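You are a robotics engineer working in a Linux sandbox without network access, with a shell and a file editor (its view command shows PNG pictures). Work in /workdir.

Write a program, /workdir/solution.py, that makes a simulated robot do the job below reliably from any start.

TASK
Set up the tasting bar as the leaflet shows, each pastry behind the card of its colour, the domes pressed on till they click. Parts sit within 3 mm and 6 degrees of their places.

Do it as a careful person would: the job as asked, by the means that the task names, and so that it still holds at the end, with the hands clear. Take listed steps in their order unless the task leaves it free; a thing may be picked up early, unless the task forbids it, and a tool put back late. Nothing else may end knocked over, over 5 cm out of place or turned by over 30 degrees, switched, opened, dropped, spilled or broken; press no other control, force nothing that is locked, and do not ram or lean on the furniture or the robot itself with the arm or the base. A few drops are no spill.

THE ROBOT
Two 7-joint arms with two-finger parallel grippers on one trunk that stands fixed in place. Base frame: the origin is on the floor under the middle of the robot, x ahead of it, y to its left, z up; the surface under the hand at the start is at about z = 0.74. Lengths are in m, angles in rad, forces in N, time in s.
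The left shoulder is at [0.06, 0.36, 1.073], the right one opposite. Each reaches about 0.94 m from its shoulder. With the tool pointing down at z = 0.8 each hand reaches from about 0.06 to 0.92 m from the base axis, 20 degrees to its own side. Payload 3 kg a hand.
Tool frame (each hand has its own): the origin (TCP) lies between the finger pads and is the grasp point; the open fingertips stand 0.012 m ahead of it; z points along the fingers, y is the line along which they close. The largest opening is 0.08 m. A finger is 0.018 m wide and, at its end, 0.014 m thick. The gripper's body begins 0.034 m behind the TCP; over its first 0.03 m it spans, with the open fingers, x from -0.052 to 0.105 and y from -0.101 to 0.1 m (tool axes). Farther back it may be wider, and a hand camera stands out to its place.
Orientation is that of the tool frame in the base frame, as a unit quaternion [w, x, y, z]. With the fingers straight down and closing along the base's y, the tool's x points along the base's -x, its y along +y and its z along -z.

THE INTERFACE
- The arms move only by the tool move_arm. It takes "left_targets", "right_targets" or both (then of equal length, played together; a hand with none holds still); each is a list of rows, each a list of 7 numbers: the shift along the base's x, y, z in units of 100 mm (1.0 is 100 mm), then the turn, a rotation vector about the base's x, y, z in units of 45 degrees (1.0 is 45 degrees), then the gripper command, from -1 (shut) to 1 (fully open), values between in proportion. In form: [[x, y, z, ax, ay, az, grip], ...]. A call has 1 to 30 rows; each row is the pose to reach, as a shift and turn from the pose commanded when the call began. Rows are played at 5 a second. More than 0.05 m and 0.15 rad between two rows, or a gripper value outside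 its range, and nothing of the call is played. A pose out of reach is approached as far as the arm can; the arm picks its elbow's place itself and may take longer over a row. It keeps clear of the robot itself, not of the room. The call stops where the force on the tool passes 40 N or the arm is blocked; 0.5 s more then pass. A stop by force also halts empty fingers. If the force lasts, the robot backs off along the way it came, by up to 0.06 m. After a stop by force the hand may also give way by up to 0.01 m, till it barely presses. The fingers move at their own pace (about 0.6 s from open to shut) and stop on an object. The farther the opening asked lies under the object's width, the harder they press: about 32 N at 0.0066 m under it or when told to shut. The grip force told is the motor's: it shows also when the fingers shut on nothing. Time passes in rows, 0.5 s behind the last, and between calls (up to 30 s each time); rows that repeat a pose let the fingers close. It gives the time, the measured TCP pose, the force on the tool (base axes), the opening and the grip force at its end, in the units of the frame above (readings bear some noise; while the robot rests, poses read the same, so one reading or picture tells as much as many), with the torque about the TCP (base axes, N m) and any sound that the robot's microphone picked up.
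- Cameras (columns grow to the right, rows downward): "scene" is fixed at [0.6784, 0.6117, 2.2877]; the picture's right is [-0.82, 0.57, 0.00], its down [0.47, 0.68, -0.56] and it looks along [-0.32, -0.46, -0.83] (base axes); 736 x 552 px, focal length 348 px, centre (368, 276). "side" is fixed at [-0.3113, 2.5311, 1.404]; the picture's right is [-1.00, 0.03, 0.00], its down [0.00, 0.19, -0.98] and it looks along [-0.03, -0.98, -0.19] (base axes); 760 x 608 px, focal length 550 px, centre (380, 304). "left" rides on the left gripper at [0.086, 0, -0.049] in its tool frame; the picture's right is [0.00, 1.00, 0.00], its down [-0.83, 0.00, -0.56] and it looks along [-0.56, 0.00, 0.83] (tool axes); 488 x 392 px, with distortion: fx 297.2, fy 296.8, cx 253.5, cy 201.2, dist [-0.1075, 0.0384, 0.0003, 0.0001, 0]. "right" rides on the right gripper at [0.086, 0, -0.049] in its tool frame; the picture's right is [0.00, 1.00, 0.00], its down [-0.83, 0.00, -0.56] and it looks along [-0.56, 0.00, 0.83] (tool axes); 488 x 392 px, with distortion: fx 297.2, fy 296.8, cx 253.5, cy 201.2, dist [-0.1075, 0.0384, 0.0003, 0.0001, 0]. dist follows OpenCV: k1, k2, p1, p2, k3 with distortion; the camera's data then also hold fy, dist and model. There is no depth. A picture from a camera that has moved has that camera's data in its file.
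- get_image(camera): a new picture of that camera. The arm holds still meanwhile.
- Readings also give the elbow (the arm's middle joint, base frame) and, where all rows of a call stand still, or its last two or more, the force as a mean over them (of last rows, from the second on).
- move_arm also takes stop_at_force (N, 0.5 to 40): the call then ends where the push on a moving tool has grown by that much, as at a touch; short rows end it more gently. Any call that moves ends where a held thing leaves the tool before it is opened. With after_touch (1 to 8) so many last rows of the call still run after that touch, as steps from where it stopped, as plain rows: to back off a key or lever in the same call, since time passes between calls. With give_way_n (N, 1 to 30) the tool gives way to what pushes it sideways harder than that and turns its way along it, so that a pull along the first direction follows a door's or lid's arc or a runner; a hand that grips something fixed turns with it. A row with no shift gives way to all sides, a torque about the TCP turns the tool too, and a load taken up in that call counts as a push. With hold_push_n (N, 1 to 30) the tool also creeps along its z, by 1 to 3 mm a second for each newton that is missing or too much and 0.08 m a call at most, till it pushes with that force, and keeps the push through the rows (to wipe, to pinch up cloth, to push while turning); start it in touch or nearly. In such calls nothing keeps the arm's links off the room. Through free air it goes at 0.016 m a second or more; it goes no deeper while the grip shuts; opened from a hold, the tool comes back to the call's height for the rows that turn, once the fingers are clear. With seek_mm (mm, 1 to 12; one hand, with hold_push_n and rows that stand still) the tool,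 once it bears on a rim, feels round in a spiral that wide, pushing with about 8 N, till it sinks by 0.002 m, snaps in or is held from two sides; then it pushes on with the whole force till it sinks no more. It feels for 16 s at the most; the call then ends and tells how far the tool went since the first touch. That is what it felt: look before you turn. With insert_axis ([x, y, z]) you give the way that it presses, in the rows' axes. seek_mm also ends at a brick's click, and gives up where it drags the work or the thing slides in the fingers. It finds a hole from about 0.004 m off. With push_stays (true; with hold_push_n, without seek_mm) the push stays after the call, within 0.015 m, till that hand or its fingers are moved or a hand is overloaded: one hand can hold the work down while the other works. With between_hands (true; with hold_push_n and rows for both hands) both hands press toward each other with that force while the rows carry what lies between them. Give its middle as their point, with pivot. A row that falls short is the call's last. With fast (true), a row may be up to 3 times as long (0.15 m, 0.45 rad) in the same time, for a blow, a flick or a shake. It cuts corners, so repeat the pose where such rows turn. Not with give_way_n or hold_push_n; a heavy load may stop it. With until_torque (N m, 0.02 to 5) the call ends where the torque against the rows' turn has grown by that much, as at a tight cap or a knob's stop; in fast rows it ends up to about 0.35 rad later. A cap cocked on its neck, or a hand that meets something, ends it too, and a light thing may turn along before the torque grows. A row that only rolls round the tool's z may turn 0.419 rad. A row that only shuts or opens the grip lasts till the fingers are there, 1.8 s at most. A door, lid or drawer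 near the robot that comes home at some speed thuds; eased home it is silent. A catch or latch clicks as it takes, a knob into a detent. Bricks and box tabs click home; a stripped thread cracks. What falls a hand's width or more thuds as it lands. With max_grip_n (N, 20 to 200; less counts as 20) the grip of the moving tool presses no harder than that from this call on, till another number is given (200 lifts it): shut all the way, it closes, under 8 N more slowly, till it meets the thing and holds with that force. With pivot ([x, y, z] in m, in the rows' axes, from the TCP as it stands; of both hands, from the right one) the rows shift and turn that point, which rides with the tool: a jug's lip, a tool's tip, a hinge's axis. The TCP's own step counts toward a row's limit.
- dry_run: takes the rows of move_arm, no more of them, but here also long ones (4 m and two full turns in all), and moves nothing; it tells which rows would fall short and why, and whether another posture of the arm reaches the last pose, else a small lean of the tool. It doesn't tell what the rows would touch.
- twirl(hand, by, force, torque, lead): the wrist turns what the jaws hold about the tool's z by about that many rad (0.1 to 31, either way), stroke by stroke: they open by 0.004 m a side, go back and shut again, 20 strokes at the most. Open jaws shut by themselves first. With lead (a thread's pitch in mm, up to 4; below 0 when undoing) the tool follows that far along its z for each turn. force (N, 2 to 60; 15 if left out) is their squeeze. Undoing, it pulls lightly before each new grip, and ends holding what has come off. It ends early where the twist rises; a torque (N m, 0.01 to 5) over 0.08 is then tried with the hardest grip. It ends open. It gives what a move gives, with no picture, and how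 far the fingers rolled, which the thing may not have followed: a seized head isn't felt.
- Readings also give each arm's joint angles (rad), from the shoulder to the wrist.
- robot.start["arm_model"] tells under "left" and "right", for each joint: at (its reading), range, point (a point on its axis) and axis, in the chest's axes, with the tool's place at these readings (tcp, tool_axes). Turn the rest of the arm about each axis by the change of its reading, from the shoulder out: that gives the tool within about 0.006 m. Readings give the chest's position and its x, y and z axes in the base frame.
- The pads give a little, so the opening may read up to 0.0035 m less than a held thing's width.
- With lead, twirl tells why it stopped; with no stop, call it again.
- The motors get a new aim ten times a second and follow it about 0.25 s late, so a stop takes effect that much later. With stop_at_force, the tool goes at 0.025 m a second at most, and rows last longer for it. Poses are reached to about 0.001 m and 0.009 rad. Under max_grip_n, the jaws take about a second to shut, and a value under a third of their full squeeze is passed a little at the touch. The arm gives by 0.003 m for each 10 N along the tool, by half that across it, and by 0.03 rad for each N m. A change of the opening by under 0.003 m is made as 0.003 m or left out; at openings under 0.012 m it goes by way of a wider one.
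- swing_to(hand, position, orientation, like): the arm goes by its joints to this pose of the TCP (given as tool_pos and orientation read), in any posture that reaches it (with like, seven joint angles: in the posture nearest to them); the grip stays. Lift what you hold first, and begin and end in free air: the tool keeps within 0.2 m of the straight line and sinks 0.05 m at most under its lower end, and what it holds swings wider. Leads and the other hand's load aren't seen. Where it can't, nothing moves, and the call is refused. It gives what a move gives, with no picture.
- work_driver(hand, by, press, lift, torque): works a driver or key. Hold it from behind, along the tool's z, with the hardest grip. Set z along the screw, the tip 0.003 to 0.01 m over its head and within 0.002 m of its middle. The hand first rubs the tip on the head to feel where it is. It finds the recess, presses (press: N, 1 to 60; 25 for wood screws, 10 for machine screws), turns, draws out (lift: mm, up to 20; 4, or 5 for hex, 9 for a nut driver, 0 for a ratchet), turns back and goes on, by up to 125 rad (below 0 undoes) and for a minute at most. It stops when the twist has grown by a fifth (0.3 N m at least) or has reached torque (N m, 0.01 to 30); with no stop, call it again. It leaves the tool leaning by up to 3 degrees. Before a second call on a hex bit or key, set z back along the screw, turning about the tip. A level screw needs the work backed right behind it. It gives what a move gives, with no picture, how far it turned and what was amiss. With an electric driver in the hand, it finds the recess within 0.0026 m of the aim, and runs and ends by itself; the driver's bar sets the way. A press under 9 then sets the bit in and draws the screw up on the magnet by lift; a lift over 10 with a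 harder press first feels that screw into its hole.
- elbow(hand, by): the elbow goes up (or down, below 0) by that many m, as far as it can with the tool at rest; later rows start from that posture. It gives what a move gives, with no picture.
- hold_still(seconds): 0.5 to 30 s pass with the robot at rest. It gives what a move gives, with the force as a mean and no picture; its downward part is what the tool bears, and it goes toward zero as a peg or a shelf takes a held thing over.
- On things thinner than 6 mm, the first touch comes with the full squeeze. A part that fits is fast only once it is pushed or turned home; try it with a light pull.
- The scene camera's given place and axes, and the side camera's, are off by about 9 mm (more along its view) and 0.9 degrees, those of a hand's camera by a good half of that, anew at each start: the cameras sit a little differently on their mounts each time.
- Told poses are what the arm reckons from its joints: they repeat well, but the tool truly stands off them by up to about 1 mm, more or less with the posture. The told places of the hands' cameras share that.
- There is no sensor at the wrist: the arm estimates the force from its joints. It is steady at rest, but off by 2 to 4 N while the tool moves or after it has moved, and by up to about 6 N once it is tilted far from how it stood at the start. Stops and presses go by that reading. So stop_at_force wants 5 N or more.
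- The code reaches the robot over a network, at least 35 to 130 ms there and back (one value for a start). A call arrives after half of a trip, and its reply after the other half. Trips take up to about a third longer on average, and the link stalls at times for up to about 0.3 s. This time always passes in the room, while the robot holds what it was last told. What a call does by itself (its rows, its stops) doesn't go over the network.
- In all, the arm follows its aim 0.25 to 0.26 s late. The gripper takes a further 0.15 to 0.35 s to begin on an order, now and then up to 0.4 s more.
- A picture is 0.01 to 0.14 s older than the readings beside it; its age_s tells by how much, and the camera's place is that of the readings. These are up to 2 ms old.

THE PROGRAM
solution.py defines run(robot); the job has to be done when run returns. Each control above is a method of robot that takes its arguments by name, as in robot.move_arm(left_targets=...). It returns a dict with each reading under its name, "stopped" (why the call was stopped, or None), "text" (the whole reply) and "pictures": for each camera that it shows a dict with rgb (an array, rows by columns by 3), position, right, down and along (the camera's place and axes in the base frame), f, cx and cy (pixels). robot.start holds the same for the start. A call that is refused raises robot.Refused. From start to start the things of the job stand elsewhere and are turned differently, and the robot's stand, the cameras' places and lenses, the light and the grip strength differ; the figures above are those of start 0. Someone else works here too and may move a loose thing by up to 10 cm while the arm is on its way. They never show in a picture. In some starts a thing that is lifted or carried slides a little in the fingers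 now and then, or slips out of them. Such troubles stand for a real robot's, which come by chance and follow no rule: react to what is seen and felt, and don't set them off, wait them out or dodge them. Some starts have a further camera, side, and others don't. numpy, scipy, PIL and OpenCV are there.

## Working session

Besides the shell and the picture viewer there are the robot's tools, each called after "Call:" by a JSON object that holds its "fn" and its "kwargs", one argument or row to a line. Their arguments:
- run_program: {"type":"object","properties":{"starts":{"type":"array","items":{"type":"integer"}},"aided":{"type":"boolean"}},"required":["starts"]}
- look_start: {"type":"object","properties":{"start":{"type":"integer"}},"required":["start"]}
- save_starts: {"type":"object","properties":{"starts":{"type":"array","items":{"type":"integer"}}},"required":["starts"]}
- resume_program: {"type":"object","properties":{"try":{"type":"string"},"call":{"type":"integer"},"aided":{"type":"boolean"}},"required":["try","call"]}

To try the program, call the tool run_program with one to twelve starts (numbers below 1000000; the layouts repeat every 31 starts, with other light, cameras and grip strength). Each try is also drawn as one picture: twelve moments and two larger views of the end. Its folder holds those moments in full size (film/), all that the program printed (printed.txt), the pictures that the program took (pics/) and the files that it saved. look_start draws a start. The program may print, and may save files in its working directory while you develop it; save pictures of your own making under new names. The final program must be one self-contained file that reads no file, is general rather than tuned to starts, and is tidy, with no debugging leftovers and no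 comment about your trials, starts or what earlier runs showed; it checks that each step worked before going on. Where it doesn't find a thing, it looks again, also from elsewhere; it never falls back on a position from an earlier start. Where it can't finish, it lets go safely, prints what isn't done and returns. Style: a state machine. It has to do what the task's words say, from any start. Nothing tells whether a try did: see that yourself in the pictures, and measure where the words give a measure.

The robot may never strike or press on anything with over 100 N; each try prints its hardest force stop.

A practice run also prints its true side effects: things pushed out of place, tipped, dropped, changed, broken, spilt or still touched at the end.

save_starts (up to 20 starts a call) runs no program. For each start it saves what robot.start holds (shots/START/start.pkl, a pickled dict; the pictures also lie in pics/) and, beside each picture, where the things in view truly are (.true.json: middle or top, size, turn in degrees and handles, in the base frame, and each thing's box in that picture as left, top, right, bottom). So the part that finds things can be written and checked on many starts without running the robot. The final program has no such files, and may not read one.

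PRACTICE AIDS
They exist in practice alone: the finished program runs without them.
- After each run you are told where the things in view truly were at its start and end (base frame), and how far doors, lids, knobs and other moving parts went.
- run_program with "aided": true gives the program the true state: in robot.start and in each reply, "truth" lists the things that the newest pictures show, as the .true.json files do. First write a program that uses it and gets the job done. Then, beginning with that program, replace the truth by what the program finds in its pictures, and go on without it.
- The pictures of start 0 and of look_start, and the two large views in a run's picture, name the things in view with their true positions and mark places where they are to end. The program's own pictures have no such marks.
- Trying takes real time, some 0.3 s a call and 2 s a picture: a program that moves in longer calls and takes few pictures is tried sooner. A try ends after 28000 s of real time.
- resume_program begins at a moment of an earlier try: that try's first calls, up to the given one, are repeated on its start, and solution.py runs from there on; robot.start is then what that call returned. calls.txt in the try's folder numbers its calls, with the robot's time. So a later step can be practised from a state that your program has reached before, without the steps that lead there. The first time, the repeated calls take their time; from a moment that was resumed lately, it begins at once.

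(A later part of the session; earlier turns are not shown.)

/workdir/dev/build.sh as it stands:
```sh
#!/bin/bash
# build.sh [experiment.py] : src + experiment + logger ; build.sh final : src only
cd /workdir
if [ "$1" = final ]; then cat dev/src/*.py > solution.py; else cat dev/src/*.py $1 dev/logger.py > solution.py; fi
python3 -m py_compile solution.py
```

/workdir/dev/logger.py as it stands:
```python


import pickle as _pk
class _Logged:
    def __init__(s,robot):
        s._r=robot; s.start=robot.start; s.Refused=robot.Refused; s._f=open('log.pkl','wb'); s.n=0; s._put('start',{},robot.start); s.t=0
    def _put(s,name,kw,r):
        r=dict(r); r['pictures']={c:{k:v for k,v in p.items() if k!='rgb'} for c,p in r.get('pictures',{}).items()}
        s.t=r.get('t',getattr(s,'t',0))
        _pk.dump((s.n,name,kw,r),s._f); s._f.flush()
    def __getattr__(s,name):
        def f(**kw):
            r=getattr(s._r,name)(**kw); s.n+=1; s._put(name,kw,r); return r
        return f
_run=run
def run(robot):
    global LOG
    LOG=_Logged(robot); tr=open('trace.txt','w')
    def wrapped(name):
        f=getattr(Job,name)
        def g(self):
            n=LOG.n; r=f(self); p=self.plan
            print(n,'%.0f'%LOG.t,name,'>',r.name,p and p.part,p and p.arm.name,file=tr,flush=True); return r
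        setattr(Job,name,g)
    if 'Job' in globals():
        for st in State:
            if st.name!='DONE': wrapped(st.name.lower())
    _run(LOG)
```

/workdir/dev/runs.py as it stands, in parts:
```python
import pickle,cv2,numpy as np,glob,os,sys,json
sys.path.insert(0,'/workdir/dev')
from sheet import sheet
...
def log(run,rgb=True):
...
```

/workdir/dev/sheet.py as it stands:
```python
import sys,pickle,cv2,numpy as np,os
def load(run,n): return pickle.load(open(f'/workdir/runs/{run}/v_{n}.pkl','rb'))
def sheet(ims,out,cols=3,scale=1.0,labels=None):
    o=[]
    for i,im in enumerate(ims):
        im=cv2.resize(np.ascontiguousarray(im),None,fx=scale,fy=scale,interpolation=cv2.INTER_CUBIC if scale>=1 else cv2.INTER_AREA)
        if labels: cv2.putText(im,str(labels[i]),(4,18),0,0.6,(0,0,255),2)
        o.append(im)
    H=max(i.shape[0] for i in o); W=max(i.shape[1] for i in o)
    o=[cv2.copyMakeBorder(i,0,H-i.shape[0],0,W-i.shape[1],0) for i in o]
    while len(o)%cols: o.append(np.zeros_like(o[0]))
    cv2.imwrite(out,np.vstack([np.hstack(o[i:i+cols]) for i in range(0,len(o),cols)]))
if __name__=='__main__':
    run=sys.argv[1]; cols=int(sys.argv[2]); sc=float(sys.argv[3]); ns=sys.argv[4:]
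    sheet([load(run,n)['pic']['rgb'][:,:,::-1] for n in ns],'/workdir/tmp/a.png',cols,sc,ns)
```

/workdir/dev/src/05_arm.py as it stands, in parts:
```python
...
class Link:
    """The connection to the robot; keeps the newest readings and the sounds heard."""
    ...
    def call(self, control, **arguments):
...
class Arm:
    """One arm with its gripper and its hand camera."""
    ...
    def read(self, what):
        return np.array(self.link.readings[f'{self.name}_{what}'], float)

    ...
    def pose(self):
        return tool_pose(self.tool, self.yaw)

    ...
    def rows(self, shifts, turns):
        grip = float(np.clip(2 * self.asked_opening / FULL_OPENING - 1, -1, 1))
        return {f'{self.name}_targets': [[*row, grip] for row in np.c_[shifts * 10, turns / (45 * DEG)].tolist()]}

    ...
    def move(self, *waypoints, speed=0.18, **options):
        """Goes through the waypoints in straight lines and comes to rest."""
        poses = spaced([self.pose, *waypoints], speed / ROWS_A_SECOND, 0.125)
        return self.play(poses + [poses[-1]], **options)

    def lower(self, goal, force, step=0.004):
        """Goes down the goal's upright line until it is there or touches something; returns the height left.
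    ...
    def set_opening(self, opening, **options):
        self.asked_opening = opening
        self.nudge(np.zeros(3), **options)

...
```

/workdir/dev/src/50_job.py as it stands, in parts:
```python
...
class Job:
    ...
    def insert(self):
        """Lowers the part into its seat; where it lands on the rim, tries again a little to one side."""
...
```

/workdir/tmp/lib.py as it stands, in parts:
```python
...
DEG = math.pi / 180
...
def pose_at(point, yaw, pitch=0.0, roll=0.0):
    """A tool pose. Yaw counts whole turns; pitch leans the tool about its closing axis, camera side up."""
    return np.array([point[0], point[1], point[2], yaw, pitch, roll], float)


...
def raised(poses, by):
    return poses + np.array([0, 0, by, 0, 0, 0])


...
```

Call:
{"fn": "run_program", "kwargs": {
  "starts": [0,31,62,93]
}}

```text
start 0: the program ran to its end; ended at 439 s after 335 calls; force stops 0; side effects: taste bakpia1 broken; picture: runs/016_start0/film.png
truly, at the start (base frame, m): tasting board middle [0.648, 0.052, 0.755], turned -90.0 degrees; sample cup middle [0.699, 0.501, 0.75], turned 54.0 degrees; green bakpia pastry middle [0.82, 0.29, 0.756], turned 91.0 degrees; green flavour card middle [0.804, -0.166, 0.768], turned -97.0 degrees; sample cup middle [0.568, 0.457, 0.75], turned -9.0 degrees; yellow bakpia pastry middle [0.818, 0.41, 0.756], turned 91.0 degrees; yellow flavour card middle [0.784, -0.325, 0.768], turned -97.0 degrees; sample cup middle [0.623, 0.37, 0.75], turned 118.0 degrees; purple bakpia pastry middle [0.821, 0.23, 0.756], turned 91.0 degrees; purple flavour card middle [0.814, -0.087, 0.768], turned -97.0 degrees; sample cup middle [0.417, 0.438, 0.75], turned 79.0 degrees; brown bakpia pastry middle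 [0.819, 0.35, 0.756], turned 91.0 degrees; brown flavour card middle [0.794, -0.246, 0.768], turned -97.0 degrees; sign rod middle [0.776, 0.082, 0.813], turned 82.0 degrees; sign rod middle [0.766, 0.013, 0.813], turned 82.0 degrees; tasting sign middle [0.442, 0.218, 0.762], turned -84.0 degrees
truly, at the end (base frame, m): tasting board middle [0.648, 0.052, 0.755], turned -90.0 degrees; sample cup middle [0.699, 0.501, 0.75], turned 54.0 degrees; green bakpia pastry middle [0.819, 0.288, 0.756], turned 85.0 degrees; green flavour card middle [0.804, -0.166, 0.768], turned -97.0 degrees; sample cup middle [0.568, 0.457, 0.75], turned -9.0 degrees; yellow bakpia pastry middle [0.818, 0.41, 0.756], turned 91.0 degrees; yellow flavour card middle [0.784, -0.325, 0.768], turned -97.0 degrees; sample cup middle [0.623, 0.37, 0.75], turned 118.0 degrees; purple bakpia pastry middle [0.821, 0.23, 0.756], turned 91.0 degrees; purple flavour card middle [0.814, -0.087, 0.768], turned -97.0 degrees; sample cup middle [0.417, 0.438, 0.75], turned 79.0 degrees; brown bakpia pastry middle [0.819, 0.35, 0.756], turned 91.0 degrees; brown flavour card middle [0.794, -0.246, 0.768], turned -97.0 degrees; sign rod middle [0.776, 0.082, 0.813], turned 82.0 degrees; sign rod middle [0.766, 0.013, 0.813], turned 82.0 degrees; tasting sign middle [0.442, 0.218, 0.762], turned -84.0 degrees
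H w 33.5 33.9 33.9 34.3 35.1 g 0.0 0.1 2.6 w1 33.5 34.3 34.7 dt 1.2 1.3 1.3 stops 0.0 0.0
I w 32.4 33.9 33.9 34.3 34.3 g 0.0 0.1 2.2 w1 28.9 34.3 34.3 dt 1.2 1.3 1.4 stops 1.0 0.0

start 31: the program ran to its end; ended at 463 s after 335 calls; force stops 0; side effects: taste bakpia1 broken; taste bakpia1 is still touched; picture: runs/016_start31/film.png
truly, at the start (base frame, m): tasting board middle [0.648, 0.052, 0.755], turned -90.0 degrees; sample cup middle [0.699, 0.501, 0.75], turned 54.0 degrees; green bakpia pastry middle [0.82, 0.29, 0.756], turned 91.0 degrees; green flavour card middle [0.804, -0.166, 0.768], turned -97.0 degrees; sample cup middle [0.568, 0.457, 0.75], turned -9.0 degrees; yellow bakpia pastry middle [0.818, 0.41, 0.756], turned 91.0 degrees; yellow flavour card middle [0.784, -0.325, 0.768], turned -97.0 degrees; sample cup middle [0.623, 0.37, 0.75], turned 118.0 degrees; purple bakpia pastry middle [0.821, 0.23, 0.756], turned 91.0 degrees; purple flavour card middle [0.814, -0.087, 0.768], turned -97.0 degrees; sample cup middle [0.417, 0.438, 0.75], turned 79.0 degrees; brown bakpia pastry middle [0.819, 0.35, 0.756], turned 91.0 degrees; brown flavour card middle [0.794, -0.246, 0.768], turned -97.0 degrees; sign rod middle [0.776, 0.082, 0.813], turned 82.0 degrees; sign rod middle [0.766, 0.013, 0.813], turned 82.0 degrees; tasting sign middle [0.442, 0.218, 0.762], turned -84.0 degrees
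truly, at the end (base frame, m): tasting board middle [0.648, 0.052, 0.755], turned -90.0 degrees; sample cup middle [0.699, 0.501, 0.75], turned 54.0 degrees; green bakpia pastry middle [0.821, 0.293, 0.756], turned 85.0 degrees; green flavour card middle [0.804, -0.166, 0.768], turned -97.0 degrees; sample cup middle [0.568, 0.457, 0.75], turned -9.0 degrees; yellow bakpia pastry middle [0.818, 0.41, 0.756], turned 91.0 degrees; yellow flavour card middle [0.784, -0.325, 0.768], turned -97.0 degrees; sample cup middle [0.623, 0.37, 0.75], turned 118.0 degrees; purple bakpia pastry middle [0.821, 0.23, 0.756], turned 91.0 degrees; purple flavour card middle [0.814, -0.087, 0.768], turned -97.0 degrees; sample cup middle [0.417, 0.438, 0.75], turned 79.0 degrees; brown bakpia pastry middle [0.819, 0.35, 0.756], turned 91.0 degrees; brown flavour card middle [0.794, -0.246, 0.768], turned -97.0 degrees; sign rod middle [0.776, 0.082, 0.813], turned 82.0 degrees; sign rod middle [0.766, 0.013, 0.813], turned 82.0 degrees; tasting sign middle [0.442, 0.218, 0.762], turned -84.0 degrees
H w 32.2 32.2 32.2 34.4 35.2 g 0.0 1.7 2.7 w1 32.2 34.4 37.4 dt 1.3 1.3 2.6 stops 0.0 0.0
I w 32.2 32.2 32.2 34.4 35.2 g 0.0 1.8 2.7 w1 32.2 34.4 36.6 dt 1.3 1.3 1.5 stops 1.0 0.0

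start 62: the program ran to its end; ended at 455 s after 335 calls; force stops 0; side effects: taste bakpia1 broken; picture: runs/016_start62/film.png
truly, at the start (base frame, m): tasting board middle [0.648, 0.053, 0.755], turned -90.0 degrees; sample cup middle [0.699, 0.501, 0.75], turned 54.0 degrees; green bakpia pastry middle [0.82, 0.29, 0.756], turned 91.0 degrees; green flavour card middle [0.804, -0.166, 0.768], turned -97.0 degrees; sample cup middle [0.567, 0.457, 0.75], turned -9.0 degrees; yellow bakpia pastry middle [0.818, 0.41, 0.756], turned 91.0 degrees; yellow flavour card middle [0.784, -0.325, 0.768], turned -97.0 degrees; sample cup middle [0.622, 0.37, 0.75], turned 118.0 degrees; purple bakpia pastry middle [0.821, 0.23, 0.756], turned 91.0 degrees; purple flavour card middle [0.814, -0.087, 0.768], turned -97.0 degrees; sample cup middle [0.417, 0.438, 0.75], turned 79.0 degrees; brown bakpia pastry middle [0.819, 0.35, 0.756], turned 91.0 degrees; brown flavour card middle [0.794, -0.245, 0.768], turned -97.0 degrees; sign rod middle [0.776, 0.083, 0.813], turned 82.0 degrees; sign rod middle [0.766, 0.013, 0.813], turned 82.0 degrees; tasting sign middle [0.442, 0.218, 0.762], turned -84.0 degrees
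truly, at the end (base frame, m): tasting board middle [0.648, 0.053, 0.755], turned -90.0 degrees; sample cup middle [0.699, 0.501, 0.75], turned 54.0 degrees; green bakpia pastry middle [0.821, 0.29, 0.756], turned 85.0 degrees; green flavour card middle [0.804, -0.166, 0.768], turned -97.0 degrees; sample cup middle [0.567, 0.457, 0.75], turned -9.0 degrees; yellow bakpia pastry middle [0.818, 0.41, 0.756], turned 91.0 degrees; yellow flavour card middle [0.784, -0.325, 0.768], turned -97.0 degrees; sample cup middle [0.622, 0.37, 0.75], turned 118.0 degrees; purple bakpia pastry middle [0.82, 0.23, 0.756], turned 91.0 degrees; purple flavour card middle [0.814, -0.087, 0.768], turned -97.0 degrees; sample cup middle [0.417, 0.438, 0.75], turned 79.0 degrees; brown bakpia pastry middle [0.818, 0.35, 0.756], turned 91.0 degrees; brown flavour card middle [0.794, -0.245, 0.768], turned -97.0 degrees; sign rod middle [0.776, 0.083, 0.813], turned 82.0 degrees; sign rod middle [0.766, 0.013, 0.813], turned 82.0 degrees; tasting sign middle [0.442, 0.218, 0.762], turned -84.0 degrees
H w 33.1 33.1 33.1 33.6 35.7 g 0.0 1.0 3.1 w1 34.2 35.9 37.6 dt 1.2 1.3 1.4 stops 0.0 0.0
I w 33.4 33.6 33.6 34.2 35.3 g 0.0 0.9 3.3 w1 27.2 33.8 34.6 dt 1.2 1.3 2.0 stops 4.0 0.0

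start 93: the program ran to its end; ended at 440 s after 335 calls; force stops 0; side effects: taste bakpia1 broken; taste bakpia1 is still touched; picture: runs/016_start93/film.png
truly, at the start (base frame, m): tasting board middle [0.648, 0.053, 0.755], turned -90.0 degrees; sample cup middle [0.699, 0.501, 0.75], turned 54.0 degrees; green bakpia pastry middle [0.82, 0.29, 0.756], turned 91.0 degrees; green flavour card middle [0.804, -0.166, 0.768], turned -97.0 degrees; sample cup middle [0.567, 0.457, 0.75], turned -9.0 degrees; yellow bakpia pastry middle [0.818, 0.41, 0.756], turned 91.0 degrees; yellow flavour card middle [0.784, -0.325, 0.768], turned -97.0 degrees; sample cup middle [0.622, 0.37, 0.75], turned 118.0 degrees; purple bakpia pastry middle [0.821, 0.23, 0.756], turned 91.0 degrees; purple flavour card middle [0.814, -0.087, 0.768], turned -97.0 degrees; sample cup middle [0.417, 0.438, 0.75], turned 79.0 degrees; brown bakpia pastry middle [0.819, 0.35, 0.756], turned 91.0 degrees; brown flavour card middle [0.794, -0.245, 0.768], turned -97.0 degrees; sign rod middle [0.776, 0.083, 0.813], turned 82.0 degrees; sign rod middle [0.766, 0.013, 0.813], turned 82.0 degrees; tasting sign middle [0.442, 0.218, 0.762], turned -84.0 degrees
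truly, at the end (base frame, m): tasting board middle [0.648, 0.053, 0.755], turned -90.0 degrees; sample cup middle [0.699, 0.501, 0.75], turned 54.0 degrees; green bakpia pastry middle [0.822, 0.291, 0.756], turned 84.0 degrees; green flavour card middle [0.804, -0.166, 0.768], turned -97.0 degrees; sample cup middle [0.567, 0.457, 0.75], turned -9.0 degrees; yellow bakpia pastry middle [0.818, 0.41, 0.756], turned 91.0 degrees; yellow flavour card middle [0.784, -0.325, 0.768], turned -97.0 degrees; sample cup middle [0.622, 0.37, 0.75], turned 118.0 degrees; purple bakpia pastry middle [0.82, 0.23, 0.756], turned 91.0 degrees; purple flavour card middle [0.814, -0.087, 0.768], turned -97.0 degrees; sample cup middle [0.417, 0.438, 0.75], turned 79.0 degrees; brown bakpia pastry middle [0.818, 0.35, 0.756], turned 91.0 degrees; brown flavour card middle [0.794, -0.245, 0.768], turned -97.0 degrees; sign rod middle [0.776, 0.083, 0.813], turned 82.0 degrees; sign rod middle [0.766, 0.013, 0.813], turned 82.0 degrees; tasting sign middle [0.442, 0.218, 0.762], turned -84.0 degrees
H w 33.0 33.0 33.0 33.3 34.8 g 0.7 1.5 3.0 w1 32.7 34.2 36.3 dt 1.2 1.3 1.7 stops 4.0 0.0
I w 31.8 33.3 33.3 33.6 34.5 g 0.4 1.4 2.6 w1 28.8 35.4 36.3 dt 1.2 1.3 1.5 stops 9.0 0.0
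```

```bash
cd /workdir && cat > tmp/ov2.py <<'E'
import sys; sys.path.insert(0,'/workdir/dev')
from runs import *
for run in sys.argv[1:]:
    L=log(run,False); o=[]
    for i,(n,c,kw,r) in enumerate(L):
        if c=='hold_still':
            a=L[i-1][3]; b=L[i-2][3]
            o.append('%s%.0f>%.1f/%.1f>%.1f/%.1f%s'%('',b['left_grip_width']*1e3,a['left_grip_width']*1e3,a['left_grasp_force'],r['left_grip_width']*1e3,r['left_grasp_force'],'*' if a['stopped'] else ''))
    print(run); print('  '.join(o[:60]))
E
python3 tmp/ov2.py 016_start0 016_start31 016_start62 016_start93; python3 - <<'E'
import sys; sys.path.insert(0,'/workdir/dev')
from runs import *
L=log('016_start62',False)
for n,c,kw,r in L[6:12]: print(n,c,kw,r['t'],r['text'][:300].replace('\n',' | '))
E
```

```text
016_start0
56>34.3/4.8>33.5/2.6  42>28.9/14.8>34.3/0.7*  57>34.7/8.2>34.3/1.2  43>34.3/0.4>34.3/0.5  56>34.3/8.2>35.1/0.0  43>32.4/1.6>32.4/0.5  56>33.5/5.2>35.1/0.1  43>33.9/0.8>33.9/1.4  56>34.3/8.1>33.9/0.9  43>34.3/0.1>34.3/0.2  57>34.3/0.1>34.3/0.2  43>34.3/0.1>34.3/0.0  57>34.3/0.1>34.3/0.1  43>34.3/0.4>34.3/0.1  57>34.3/0.0>34.3/0.1  44>34.3/1.9>34.3/1.9  56>34.3/0.0>34.3/0.4  43>34.3/0.3>34.3/0.1  56>34.3/0.2>34.3/0.1  43>34.3/0.0>34.3/0.0  56>34.3/0.1>34.3/0.1  43>33.9/1.9>33.9/2.1  56>34.3/0.9>34.3/1.0  43>34.3/0.2>34.3/0.3  56>34.3/0.0>34.3/0.1  43>34.3/0.1>34.3/0.0  57>34.3/0.1>34.3/0.1  42>34.3/0.1>34.3/0.0  56>34.3/0.1>34.3/0.1  43>34.3/0.2>34.3/0.0  56>34.3/0.4>34.3/0.3  43>34.3/0.6>34.3/0.3  56>34.3/0.0>34.3/0.0  43>34.3/0.1>34.3/0.1  56>34.3/0.1>34.3/0.1  43>34.3/0.1>34.3/0.1  56>34.3/0.0>34.3/0.0  43>34.3/0.0>34.3/0.0  56>34.3/0.0>34.3/0.0  43>33.9/0.7>34.3/1.9  56>34.3/0.4>34.3/0.8  43>34.3/0.1>34.3/0.0  56>34.3/0.1>34.3/0.0  43>34.3/0.8>34.3/0.5  56>34.3/0.1>34.3/0.1  43>34.3/0.0>34.3/0.0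  56>34.3/0.1>34.3/0.0  43>34.3/0.0>34.3/0.1  56>34.3/0.0>34.3/0.0  43>34.3/0.1>34.3/0.1  57>34.3/0.0>34.3/0.0  43>34.3/0.2>34.3/0.0  57>34.3/1.8>34.3/1.9  43>34.3/0.6>34.3/1.1  56>34.3/0.1>34.3/0.2  42>34.3/1.5>34.3/1.0  56>34.3/1.5>34.3/1.9  43>34.3/0.3>34.3/0.0  56>34.3/0.0>34.3/0.0  43>34.3/0.0>34.3/0.0
016_start31
56>35.5/5.8>34.4/1.9  43>33.3/6.7>34.4/2.3  56>35.2/4.6>34.0/2.2  43>34.0/2.4>34.0/2.7  56>35.9/7.0>34.0/1.9  43>34.0/3.2>34.0/2.3  56>34.8/2.9>34.4/1.8  43>33.7/2.1>33.7/2.1*  56>34.8/4.8>33.7/2.2  42>34.4/2.4>34.4/2.0  56>35.9/5.0>34.4/0.0  44>32.6/1.9>32.6/2.4  56>33.7/6.2>34.4/0.1  42>32.2/2.1>35.2/0.0  56>34.4/1.0>35.2/0.2  43>34.4/1.7>34.4/1.8  56>34.4/8.2>35.2/0.0  43>34.8/1.2>34.8/1.2  56>34.0/7.9>35.2/0.0  43>32.9/3.4>34.0/2.1  56>32.2/2.4>32.2/2.2  43>34.8/1.7>34.8/1.4  56>33.7/6.4>32.2/2.6  43>33.7/6.6>32.2/2.6  56>33.3/5.5>35.2/0.0  43>32.6/3.0>34.4/2.3  56>34.4/0.8>35.2/1.1  43>34.4/2.0>34.4/2.1  56>34.0/1.5>34.0/2.4  43>34.4/1.9>34.4/1.2  56>34.0/1.7>34.4/2.2  43>32.2/2.5>32.2/2.5  56>34.4/0.0>35.2/0.1  43>32.2/2.2>35.2/0.0  56>34.0/2.1>34.0/1.8  43>34.4/1.5>34.4/1.1  56>34.0/1.0>34.0/1.5  43>32.2/2.3>35.2/0.1  56>34.4/1.9>34.4/2.1  42>36.6/0.1>34.0/1.2  56>34.4/1.6>34.4/1.4  42>34.0/2.0>33.7/0.8  56>34.4/1.8>34.4/1.7  43>32.2/1.3>35.2/0.0  56>34.4/2.1>34.4/2.2  42>36.6/0.1>34.0/2.3  56>34.8/1.4>34.4/1.4  42>36.6/0.1>34.0/2.3  56>34.4/1.4>34.8/1.3  42>34.4/2.5>34.4/2.3  56>34.4/9.4>35.2/0.0  43>34.4/2.1>34.4/2.3  56>37.4/0.1>34.0/2.2  43>32.2/2.4>32.2/2.4  56>35.2/0.0>35.2/0.0  43>32.2/3.0>35.2/0.0  56>34.4/1.2>35.2/0.1  43>34.8/1.4>34.8/1.3  56>34.4/2.6>34.4/2.1  43>32.2/2.5>32.2/2.5
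016_start62
56>35.9/11.4>33.8/3.1  43>34.0/3.1>34.0/2.9  56>35.3/7.5>34.0/3.0  43>34.4/3.0>34.2/2.6  56>37.6/5.4>33.6/2.9  43>34.0/2.0>34.0/3.3  56>37.4/5.3>34.4/2.4  43>33.3/2.6>33.4/3.3*  56>35.9/8.4>34.4/2.6  43>34.0/8.2>35.3/2.9  56>36.1/9.4>34.0/1.9  43>33.8/3.1>33.8/2.2*  56>36.5/11.9>34.0/2.2  43>34.0/3.5>33.6/2.4  56>37.0/4.4>34.0/2.0  43>34.6/1.5>34.6/2.1  56>35.9/9.2>34.0/1.9  43>34.6/2.1>34.6/2.0  56>37.0/6.1>34.0/2.3  43>33.6/2.5>33.6/2.3*  56>36.7/3.7>34.0/2.3  43>31.9/4.5>33.8/1.8*  56>35.7/0.0>35.7/0.0  43>27.2/10.4>34.4/1.1  56>36.3/0.0>33.6/1.3  43>31.9/2.1>35.0/0.0  56>35.9/0.0>33.1/0.9  43>34.4/0.9>34.4/0.7  56>36.3/0.0>33.6/0.1  43>33.6/0.9>33.6/0.6  56>35.7/0.0>35.7/0.1  43>34.0/1.2>33.8/0.1  56>35.9/0.1>33.3/0.9  43>34.4/1.0>34.4/1.3  56>36.5/0.0>33.6/0.5  43>31.9/1.1>35.0/0.0  56>36.1/0.0>33.3/0.8  43>31.9/1.9>35.0/0.1  56>34.4/0.9>35.0/0.1  43>34.2/0.5>34.0/0.3  56>36.1/0.0>33.3/0.1  43>28.9/17.7>34.2/0.6  56>36.3/0.2>33.4/1.1  43>33.6/1.6>33.6/1.0  56>35.7/0.0>35.7/0.0  43>33.8/0.6>33.8/0.7  56>35.9/0.1>33.3/0.9  43>34.4/0.5>34.2/0.8  56>36.3/0.0>33.4/0.6  43>33.6/0.5>33.8/1.1  56>35.7/0.1>35.7/0.1  43>34.4/0.8>34.4/1.3  56>36.5/0.0>33.6/0.9  43>33.8/0.7>33.6/1.0  56>35.7/0.1>35.7/0.0  43>34.0/0.5>34.0/0.6  56>36.3/0.0>33.4/1.5  43>32.5/3.0>33.6/0.8  56>34.4/0.9>34.4/1.1  43>33.6/0.6>33.6/1.1
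016_start93
56>34.5/3.8>34.2/3.0  43>29.1/14.2>34.2/1.6*  56>34.5/2.2>34.2/1.1  43>34.5/1.2>34.5/1.9  56>35.1/4.9>33.9/1.7  43>33.9/2.0>33.9/1.8  56>34.2/3.3>33.6/1.8  43>33.9/2.0>33.9/1.1  56>34.8/4.3>33.6/2.0  43>33.9/2.0>33.9/1.7  56>34.5/3.6>33.6/1.4  43>34.2/1.3>34.2/1.5  56>34.5/2.6>34.2/1.3  43>35.4/6.7>33.6/1.8  56>33.9/3.7>33.3/1.1  43>35.4/6.6>33.6/1.2  56>33.3/1.6>33.3/1.8*  43>35.4/6.9>33.6/1.0  56>33.9/3.5>33.0/1.7  43>35.4/6.2>33.6/1.7  56>34.2/2.1>33.9/1.7  43>35.4/6.8>33.6/1.7  56>34.5/5.5>34.8/0.8  43>36.0/0.0>33.6/1.4  56>33.3/2.1>33.3/1.9*  43>36.3/0.2>33.6/1.1  56>34.2/1.6>33.9/0.9  43>36.0/0.1>31.8/2.6  56>33.6/2.9>33.0/1.7  43>35.4/6.3>33.6/1.6  56>34.2/1.2>33.9/1.2  43>36.0/0.0>33.3/1.0  56>33.9/2.8>33.3/1.7  44>36.3/0.0>33.9/1.0  56>36.3/0.0>33.9/1.3  43>33.3/1.6>33.3/1.4*  56>34.2/4.9>33.3/1.5  43>36.3/0.0>33.6/1.8  56>36.3/0.0>33.6/2.0  43>33.3/2.0>33.3/1.5*  56>33.9/3.5>33.3/0.7  43>36.3/0.2>33.6/1.6  56>34.2/5.3>33.0/2.5  43>34.2/1.4>34.2/1.3  56>34.5/1.7>34.2/1.3  43>35.4/5.6>33.6/1.5  56>33.3/1.8>33.3/1.4*  43>36.3/0.1>33.6/0.6  56>33.6/2.4>33.3/1.5  43>36.3/0.0>33.6/0.9  56>36.3/0.1>33.6/0.9  43>33.3/1.5>33.3/1.8*  56>33.3/1.9>33.3/1.6*  43>36.3/0.0>33.6/1.2  56>34.2/2.0>33.9/1.1  43>33.9/0.7>33.9/1.1*  56>34.2/5.3>33.0/1.8  43>36.0/0.1>33.6/1.0  56>34.2/1.8>33.9/1.2  43>35.4/6.3>33.6/1.3
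6 move_arm {'left_targets': [[0, 0, 0.01, 0, 0, 0, 0.3999999999999999], [0, 0, 0.02, 0, 0, 0, 0.3999999999999999]]} 14.8 t: 14.8 | left_tool_pos: [0.8201, 0.2899, 0.7691] | left_orientation: [0.002, -0.574, 0.819, 0.0] | left_ft_force: [-0.6, -0.4, 0.4] | left_moment: [0.17, -0.06, -0.06] | left_grip_width: 0.056 | left_grasp_force: 0.0 | left_joint angles: [0.215, 1.114, -0.192, 1.115, 0.211, 0.93, 1.223] | left_elbow: [0.375, 0.307
7 move_arm {'left_targets': [[0, 0, -0.02, 0, 0, 0, -0.1499999999999999]]} 16.1 t: 16.1 | left_tool_pos: [0.8204, 0.29, 0.768] | left_orientation: [0.002, -0.574, 0.819, 0.0] | left_ft_force: [-1.5, -0.7, 1.2] | left_moment: [0.26, -0.08, -0.01] | left_grip_width: 0.0359 | left_grasp_force: 11.4 | left_joint angles: [0.215, 1.117, -0.192, 1.112, 0.211, 0.929, 1.223] | left_elbow: [0.3751, 0.30
8 hold_still {'seconds': 0.8} 17.5 t: 17.5 | left_tool_pos: [0.8204, 0.29, 0.7681] | left_orientation: [0.002, -0.574, 0.819, 0.0] | left_ft_force: [-1.3, -0.7, 0.6] | left_mean force: [-1.21, -0.67, 0.56] | left_moment: [0.24, -0.1, -0.01] | left_grip_width: 0.0338 | left_grasp_force: 3.1 | left_joint angles: [0.215, 1.115, -0.192, 1.112, 0.211, 0.
9 move_arm {'left_targets': [[0, 0, 0.01, 0, 0, 0, 0.07499999999999996], [0, 0, 0.02, 0, 0, 0, 0.07499999999999996]]} 18.4 t: 18.4 | left_tool_pos: [0.82, 0.2899, 0.769] | left_orientation: [0.002, -0.574, 0.819, 0.0] | left_ft_force: [-1.1, -0.3, 0.6] | left_moment: [0.27, -0.07, -0.07] | left_grip_width: 0.0429 | left_grasp_force: 0.0 | left_joint angles: [0.215, 1.114, -0.192, 1.114, 0.211, 0.93, 1.223] | left_elbow: [0.3749, 0.3071
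10 move_arm {'left_targets': [[0, 0, -0.02, 0, 0, 0, -0.1499999999999999]]} 19.8 t: 19.8 | left_tool_pos: [0.8204, 0.2899, 0.7684] | left_orientation: [0.002, -0.574, 0.819, 0.0] | left_ft_force: [-0.8, 0.2, 1.4] | left_moment: [0.18, -0.05, 0.0] | left_grip_width: 0.034 | left_grasp_force: 3.1 | left_joint angles: [0.215, 1.115, -0.192, 1.112, 0.211, 0.93, 1.223] | left_elbow: [0.3751, 0.307, 
11 hold_still {'seconds': 0.8} 21.1 t: 21.1 | left_tool_pos: [0.8204, 0.2899, 0.7684] | left_orientation: [0.002, -0.574, 0.819, 0.0] | left_ft_force: [-0.8, 0.3, 1.4] | left_mean force: [-0.79, 0.25, 1.43] | left_moment: [0.17, -0.06, 0.0] | left_grip_width: 0.034 | left_grasp_force: 2.9 | left_joint angles: [0.215, 1.115, -0.192, 1.112, 0.211, 0.92
```

```bash
cd /workdir && python3 - <<'E'
import sys; sys.path.insert(0,'/workdir/dev')
from runs import *
L=log('013_start0',False); seen=set(); pt=0
import collections; D=collections.defaultdict(list); pw={}
for i,(n,c,kw,r) in enumerate(L):
    if c not in seen:
        seen.add(c); print(c,[k for k in r if k not in('truth',)][:30], r['text'][:200].replace('\n',' | '))
    if c=='move_arm':
        h='left' if 'left_targets' in kw else 'right'; rows=np.array(kw[h+'_targets']); w=(rows[-1,6]+1)*40
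        if abs(w-pw.get(h,80))>1: D['close' if w<pw.get(h,80) else 'open'].append('%.0f>%.0f:%.1f'%(pw.get(h,80),w,r['t']-pt))
        pw[h]=w
    pt=r.get('t',pt)
for k in D: print(k,*D[k][:40])
E
head -c 1500 runs/016_start62/calls.txt
```

```text
start ['stopped', 'text', 't', 'left_tool_pos', 'left_orientation', 'left_ft_force', 'left_moment', 'left_grip_width', 'left_grasp_force', 'left_joint angles', 'left_elbow', 'right_tool_pos', 'right_orientation', 'right_ft_force', 'right_moment', 'right_grip_width', 'right_grasp_force', 'right_joint angles', 'right_elbow', 'chest position', 'chest axes', 'pictures', 'arm_model'] t: 0.0 | left_tool_pos: [0.6057, 0.2883, 1.0626] | left_orientation: [0.0, 0.0, 1.0, 0.0] | left_ft_force: [0.0, 0.0, 0.0] | left_moment: [0.0, 0.0, 0.0] | left_grip_width: 0.08 | left_grasp_force: 0.1 | left_joint
dry_run ['stopped', 'text', 'every row is in reach', 'pictures'] every row is in reach
move_arm ['stopped', 'text', 't', 'left_tool_pos', 'left_orientation', 'left_ft_force', 'left_moment', 'left_grip_width', 'left_grasp_force', 'left_joint angles', 'left_elbow', 'right_tool_pos', 'right_orientation', 'right_ft_force', 'right_moment', 'right_grip_width', 'right_grasp_force', 'right_joint angles', 'right_elbow', "left joints allow a turn about the tool's z of", 'chest position', 'chest axes', 'pictures'] t: 3.3 | left_tool_pos: [0.4197, 0.4804, 1.1196] | left_orientation: [-0.129, 0.0, 0.992, 0.0] | left_ft_force: [0.8, -0.4, -0.9] | left_moment: [0.04, 0.12, 0.06] | left_grip_width: 0.08 | left_grasp_force: 0.1 | 
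get_image ['stopped', 'text', 'taken', 'pictures'] taken
close 80>68:1.4 68>0:2.0 68>0:2.2 68>0:1.9 68>0:2.0 60>56:2.0 56>34:1.7 56>34:1.7 56>34:1.8 56>34:1.9 80>56:1.9 56>34:1.8 80>40:9.0 40>0:1.5 40>0:1.6 40>0:1.5 64>0:1.8 64>0:1.9 64>0:2.0 80>64:6.8 64>0:2.0 80>64:7.3 64>0:3.3 80>64:6.9 64>0:3.6 80>56:7.2 56>0:1.6 80>40:2.6 40>0:1.8 40>0:1.6
open 0>60:1.6 60>68:2.0 0>60:1.6 60>68:1.7 0>60:1.5 60>68:1.8 0>60:1.6 34>46:1.6 46>56:2.1 34>46:1.6 46>56:2.0 34>46:1.6 46>56:1.7 34>46:1.2 46>80:1.6 34>46:1.4 46>80:1.8 0>24:2.0 24>40:1.5 0>24:2.1 24>40:1.6 0>24:2.0 24>64:1.8 0>59:1.4 59>64:1.7 0>59:1.5 59>64:2.0 0>59:1.5 59>80:1.6 0>59:1.4 59>80:1.6 0>59:1.8 59>80:1.5 0>59:1.7 59>80:1.8 0>42:1.6 0>24:1.5 24>40:1.7 0>24:1.5 24>80:2.0
1 3.0 s move_arm
2 4.6 s move_arm
3 8.8 s move_arm
4 13.0 s move_arm
5 13.8 s move_arm
6 14.8 s move_arm
7 16.1 s move_arm
8 17.5 s hold_still
9 18.4 s move_arm
10 19.8 s move_arm
11 21.1 s hold_still
12 22.6 s move_arm
13 24.0 s move_arm
14 25.3 s hold_still
15 26.9 s move_arm
16 28.2 s move_arm
17 29.5 s hold_still
18 31.1 s move_arm
19 32.4 s move_arm
20 33.7 s hold_still
21 35.2 s move_arm
22 36.5 s move_arm
23 37.9 s hold_still
24 39.4 s move_arm
25 40.8 s move_arm
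26 42.1 s hold_still
27 43.1 s move_arm
28 44.7 s move_arm
29 46.1 s hold_still
30 47.1 s move_arm
31 48.4 s move_arm
32 49.8 s hold_still
33 51.3 s move_arm
34 52.6 s move_arm
35 54.0 s hold_still
36 55.0 s move_arm
37 56.3 s move_arm
38 57.6 s hold_still
39 58.6 s move_arm
40 60.1 s move_arm
41 61.5 s hold_still
42 63.0 s move_arm
43 64.3 s move_arm
44 65.7 s hold_still
45 66.7 s move_arm
46 68.0 s move_arm
47 69.4 s hold_still
48 71.0 s move_arm
49 72.2 s move_arm
50 73.6 s hold_still
51 75.1 s move_arm
52 76.5 s move_arm
53 77.8 s hold_still
54 79.3 s move_arm
55 80.7 s move_arm
56 82.0 s hold_still
57 83.5 s move_arm
58 84.8 s move_arm
59 86.2 s hold_still
60 87.7 s move_arm
61 89.0 s move_arm
62 90.4 s hold_still
63 91.4 s move_arm
64 92.9 s move_arm
65 94.3 s hold_still
66 95.3 s move_arm
67 96.6 s move_arm
68 98.0 s hold_still
69 99.5 s move_arm
70 101.0 s move_arm
71 102.4 s hold_still
72 103.4 s move_arm
73 104.7 s move_arm
74 106.0 s hold_still
75 107.5 s move_arm
76 108.9 s move_arm
77 110.2 s hold
```

```bash
cd /workdir && cat > dev/exp_d.py <<'E'
def run(robot):
    link=Link(robot); L,R=Arm(link,'left'),Arm(link,'right')
    g=lambda w:2*w/.08-1
    def go(ws,dz=0,**o):
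        rows=[[0,0,dz*(k+1)/len(ws)*10,0,0,0,g(w)] for k,w in enumerate(ws)]
        return link.call('move_arm',left_targets=rows,right_targets=rows,**o)
    go([.056],max_grip_n=20)
    for i in range(32):
        for frm in (.056,.043,.040,.037):
            go([frm]*3,.01); link.call('hold_still',seconds=0.8)
            go([.034],-.01); link.call('hold_still',seconds=0.5)
E
dev/build.sh dev/exp_d.py
```

```text
(no output)
```

Call:
{"fn": "run_program", "kwargs": {
  "starts": [0,62,93]
}}

```text
start 0: the program ran to its end; ended at 636 s after 513 calls; force stops 0; side effects: none; picture: runs/017_start0/film.png
truly, at the start (base frame, m): tasting board middle [0.648, 0.052, 0.755], turned -90.0 degrees; sample cup middle [0.699, 0.501, 0.75], turned 54.0 degrees; green bakpia pastry middle [0.82, 0.29, 0.756], turned 91.0 degrees; green flavour card middle [0.804, -0.166, 0.768], turned -97.0 degrees; sample cup middle [0.568, 0.457, 0.75], turned -9.0 degrees; yellow bakpia pastry middle [0.818, 0.41, 0.756], turned 91.0 degrees; yellow flavour card middle [0.784, -0.325, 0.768], turned -97.0 degrees; sample cup middle [0.623, 0.37, 0.75], turned 118.0 degrees; purple bakpia pastry middle [0.821, 0.23, 0.756], turned 91.0 degrees; purple flavour card middle [0.814, -0.087, 0.768], turned -97.0 degrees; sample cup middle [0.417, 0.438, 0.75], turned 79.0 degrees; brown bakpia pastry middle [0.819, 0.35, 0.756], turned 91.0 degrees; brown flavour card middle [0.794, -0.246, 0.768], turned -97.0 degrees; sign rod middle [0.776, 0.082, 0.813], turned 82.0 degrees; sign rod middle [0.766, 0.013, 0.813], turned 82.0 degrees; tasting sign middle [0.442, 0.218, 0.762], turned -84.0 degrees
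truly, at the end (base frame, m): tasting board middle [0.648, 0.052, 0.755], turned -90.0 degrees; sample cup middle [0.699, 0.501, 0.75], turned 54.0 degrees; green bakpia pastry middle [0.82, 0.29, 0.756], turned 91.0 degrees; green flavour card middle [0.804, -0.166, 0.768], turned -97.0 degrees; sample cup middle [0.568, 0.457, 0.75], turned -9.0 degrees; yellow bakpia pastry middle [0.818, 0.41, 0.756], turned 91.0 degrees; yellow flavour card middle [0.784, -0.325, 0.768], turned -97.0 degrees; sample cup middle [0.623, 0.37, 0.75], turned 118.0 degrees; purple bakpia pastry middle [0.821, 0.23, 0.756], turned 91.0 degrees; purple flavour card middle [0.814, -0.087, 0.768], turned -97.0 degrees; sample cup middle [0.417, 0.438, 0.75], turned 79.0 degrees; brown bakpia pastry middle [0.819, 0.35, 0.756], turned 91.0 degrees; brown flavour card middle [0.794, -0.246, 0.768], turned -97.0 degrees; sign rod middle [0.776, 0.082, 0.813], turned 82.0 degrees; sign rod middle [0.766, 0.013, 0.813], turned 82.0 degrees; tasting sign middle [0.442, 0.218, 0.762], turned -84.0 degrees

start 62: the program ran to its end; ended at 641 s after 513 calls; force stops 0; side effects: none; picture: runs/017_start62/film.png
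truly, at the start (base frame, m): tasting board middle [0.648, 0.053, 0.755], turned -90.0 degrees; sample cup middle [0.699, 0.501, 0.75], turned 54.0 degrees; green bakpia pastry middle [0.82, 0.29, 0.756], turned 91.0 degrees; green flavour card middle [0.804, -0.166, 0.768], turned -97.0 degrees; sample cup middle [0.567, 0.457, 0.75], turned -9.0 degrees; yellow bakpia pastry middle [0.818, 0.41, 0.756], turned 91.0 degrees; yellow flavour card middle [0.784, -0.325, 0.768], turned -97.0 degrees; sample cup middle [0.622, 0.37, 0.75], turned 118.0 degrees; purple bakpia pastry middle [0.821, 0.23, 0.756], turned 91.0 degrees; purple flavour card middle [0.814, -0.087, 0.768], turned -97.0 degrees; sample cup middle [0.417, 0.438, 0.75], turned 79.0 degrees; brown bakpia pastry middle [0.819, 0.35, 0.756], turned 91.0 degrees; brown flavour card middle [0.794, -0.245, 0.768], turned -97.0 degrees; sign rod middle [0.776, 0.083, 0.813], turned 82.0 degrees; sign rod middle [0.766, 0.013, 0.813], turned 82.0 degrees; tasting sign middle [0.442, 0.218, 0.762], turned -84.0 degrees
truly, at the end (base frame, m): tasting board middle [0.648, 0.053, 0.755], turned -90.0 degrees; sample cup middle [0.699, 0.501, 0.75], turned 54.0 degrees; green bakpia pastry middle [0.82, 0.29, 0.756], turned 91.0 degrees; green flavour card middle [0.804, -0.166, 0.768], turned -97.0 degrees; sample cup middle [0.567, 0.457, 0.75], turned -9.0 degrees; yellow bakpia pastry middle [0.818, 0.41, 0.756], turned 91.0 degrees; yellow flavour card middle [0.784, -0.325, 0.768], turned -97.0 degrees; sample cup middle [0.622, 0.37, 0.75], turned 118.0 degrees; purple bakpia pastry middle [0.821, 0.23, 0.756], turned 91.0 degrees; purple flavour card middle [0.814, -0.087, 0.768], turned -97.0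 degrees; sample cup middle [0.417, 0.438, 0.75], turned 79.0 degrees; brown bakpia pastry middle [0.819, 0.35, 0.756], turned 91.0 degrees; brown flavour card middle [0.794, -0.245, 0.768], turned -97.0 degrees; sign rod middle [0.776, 0.083, 0.813], turned 82.0 degrees; sign rod middle [0.766, 0.013, 0.813], turned 82.0 degrees; tasting sign middle [0.442, 0.218, 0.762], turned -84.0 degrees

start 93: the program ran to its end; ended at 623 s after 513 calls; force stops 0; side effects: none; picture: runs/017_start93/film.png
truly, at the start (base frame, m): tasting board middle [0.648, 0.053, 0.755], turned -90.0 degrees; sample cup middle [0.699, 0.501, 0.75], turned 54.0 degrees; green bakpia pastry middle [0.82, 0.29, 0.756], turned 91.0 degrees; green flavour card middle [0.804, -0.166, 0.768], turned -97.0 degrees; sample cup middle [0.567, 0.457, 0.75], turned -9.0 degrees; yellow bakpia pastry middle [0.818, 0.41, 0.756], turned 91.0 degrees; yellow flavour card middle [0.784, -0.325, 0.768], turned -97.0 degrees; sample cup middle [0.622, 0.37, 0.75], turned 118.0 degrees; purple bakpia pastry middle [0.821, 0.23, 0.756], turned 91.0 degrees; purple flavour card middle [0.814, -0.087, 0.768], turned -97.0 degrees; sample cup middle [0.417, 0.438, 0.75], turned 79.0 degrees; brown bakpia pastry middle [0.819, 0.35, 0.756], turned 91.0 degrees; brown flavour card middle [0.794, -0.245, 0.768], turned -97.0 degrees; sign rod middle [0.776, 0.083, 0.813], turned 82.0 degrees; sign rod middle [0.766, 0.013, 0.813], turned 82.0 degrees; tasting sign middle [0.442, 0.218, 0.762], turned -84.0 degrees
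truly, at the end (base frame, m): tasting board middle [0.648, 0.053, 0.755], turned -90.0 degrees; sample cup middle [0.699, 0.501, 0.75], turned 54.0 degrees; green bakpia pastry middle [0.82, 0.29, 0.756], turned 91.0 degrees; green flavour card middle [0.804, -0.166, 0.768], turned -97.0 degrees; sample cup middle [0.567, 0.457, 0.75], turned -9.0 degrees; yellow bakpia pastry middle [0.818, 0.41, 0.756], turned 91.0 degrees; yellow flavour card middle [0.784, -0.325, 0.768], turned -97.0 degrees; sample cup middle [0.622, 0.37, 0.75], turned 118.0 degrees; purple bakpia pastry middle [0.821, 0.23, 0.756], turned 91.0 degrees; purple flavour card middle [0.814, -0.087, 0.768], turned -97.0 degrees; sample cup middle [0.417, 0.438, 0.75], turned 79.0 degrees; brown bakpia pastry middle [0.819, 0.35, 0.756], turned 91.0 degrees; brown flavour card middle [0.794, -0.245, 0.768], turned -97.0 degrees; sign rod middle [0.776, 0.083, 0.813], turned 82.0 degrees; sign rod middle [0.766, 0.013, 0.813], turned 82.0 degrees; tasting sign middle [0.442, 0.218, 0.762], turned -84.0 degrees
```

```bash
cd /workdir && cat > tmp/ov3.py <<'E'
import sys; sys.path.insert(0,'/workdir/dev')
from runs import *
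import collections
for run in sys.argv[1:]:
    L=log(run,False); D=collections.defaultdict(list)
    for i,(n,c,kw,r) in enumerate(L):
        if c=='move_arm' and len(kw['left_targets'])==1 and n>1:
            frm=round((L[i-2][2]['left_targets'][0][6]+1)*40)
            for h in ('left','right'):
                D[frm].append((L[i-1][3][h+'_grip_width']*1e3,r[h+'_grip_width']*1e3,r[h+'_grasp_force'],r['t']-L[i-1][3]['t'],L[i+1][3][h+'_grip_width']*1e3,L[i+1][3]['t']-r['t']))
    print(run)
    for k,v in D.items():
        v=np.array(v); print(' ',k,'from',np.round(np.percentile(v[:,0],[0,50,100]),1),'dt',dict(collections.Counter(np.round(v[:,3],1).tolist())),'w1',dict(sorted(collections.Counter(np.round(v[:,1]).astype(int).tolist()).items())),'w2',dict(sorted(collections.Counter(np.round(v[:,4]).astype(int).tolist()).items())))
E
python3 tmp/ov3.py 017_start0 017_start62 017_start93
```

```text
017_start0
  56 from [55.4 55.8 56.6] dt {1.3: 54, 1.2: 10} w1 {34: 64} w2 {34: 64}
  43 from [42.5 42.9 43.7] dt {1.3: 50, 1.2: 14} w1 {34: 59, 37: 5} w2 {34: 64}
  40 from [39.4 39.8 40.6] dt {1.3: 54, 1.4: 2, 1.2: 8} w1 {34: 64} w2 {34: 64}
  37 from [36.7 37.1 37.4] dt {1.3: 54, 1.2: 8, 1.4: 2} w1 {34: 64} w2 {34: 64}
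017_start62
  56 from [55.5 56.  56.4] dt {1.3: 52, 1.4: 10, 1.2: 2} w1 {34: 5, 35: 1, 36: 58} w2 {33: 50, 34: 5, 35: 1, 36: 8}
  43 from [42.6 43.1 43.3] dt {1.4: 12, 1.3: 50, 1.2: 2} w1 {34: 61, 35: 3} w2 {34: 61, 35: 3}
  40 from [39.5 40.1 40.5] dt {1.3: 60, 1.4: 4} w1 {34: 7, 35: 57} w2 {34: 7, 35: 57}
  37 from [35.2 37.4 38.2] dt {1.3: 58, 0.8: 6} w1 {33: 1, 34: 38, 35: 25} w2 {33: 1, 34: 38, 35: 25}
017_start93
  56 from [55.5 56.1 56.4] dt {1.3: 36, 1.2: 24, 1.4: 4} w1 {34: 19, 35: 42, 36: 3} w2 {33: 2, 34: 19, 35: 42, 36: 1}
  43 from [42.6 42.9 43.5] dt {1.3: 36, 1.2: 28} w1 {33: 4, 34: 15, 35: 12, 36: 33} w2 {33: 31, 34: 12, 35: 11, 36: 10}
  40 from [39.6 39.9 40.5] dt {1.2: 28, 1.3: 36} w1 {34: 64} w2 {34: 64}
  37 from [36.6 36.9 37.5] dt {1.3: 42, 1.2: 22} w1 {34: 64} w2 {34: 64}
```

```bash
cd /workdir && cat > dev/exp_e.py <<'E'
def run(robot):
    link=Link(robot); L,R=Arm(link,'left'),Arm(link,'right')
    L.move(L.park)
    g=lambda w:2*w/.08-1
    def go(ws,**o):
        r=link.call('move_arm',left_targets=[[0,0,0,0,0,0,g(w)] for w in ws],**o); L.asked_opening=ws[-1]
        seen.append((L.opening*1e3,bool(r['stopped'])))
    def v1(): go([.040]*3); go([.034,.0352,.0352]); go([.0352]*3)
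    def v2():
        go([.040]*3); go([.0376]*3); w=L.opening-.0021; go([w]*2); go([w]*3)
    def v3():
        go([.042]*3); go([.0385]*3); w=L.opening-.0021; go([w]*2); go([w]*3)
    def v4(): go([.046]*3); go([.0365]*2); go([.0365]*3)
    for (x,y),v in zip([(.82,.29),(.818,.41),(.821,.23),(.819,.35)],(v1,v2,v3,v4)):
        p=pose_at((x,y,.7674),70*DEG); L.set_opening(.056,max_grip_n=20)
        L.move(raised(L.pose,max(0,.84-L.pose[2])),raised(p,.07)); L.lower(p,5)
        res=[]
        for i in range(25):
            seen=[]; v(); res.append((min(s[0] for s in seen),L.opening*1e3,float(L.read('grasp_force')),any(s[1] for s in seen)))
        a=np.array(res,float); print(v.__name__,'min',*np.round(np.sort(a[:,0])[[0,1,12]],1),'w',*np.round(np.sort(a[:,1])[[0,12,-2,-1]],1),'g',*np.round(np.sort(a[:,2])[[0,12,-1]],1),'stops',a[:,3].sum())
    L.set_opening(.056); L.move(raised(L.pose,.07))
E
dev/build.sh dev/exp_e.py
```

```text
(no output)
```

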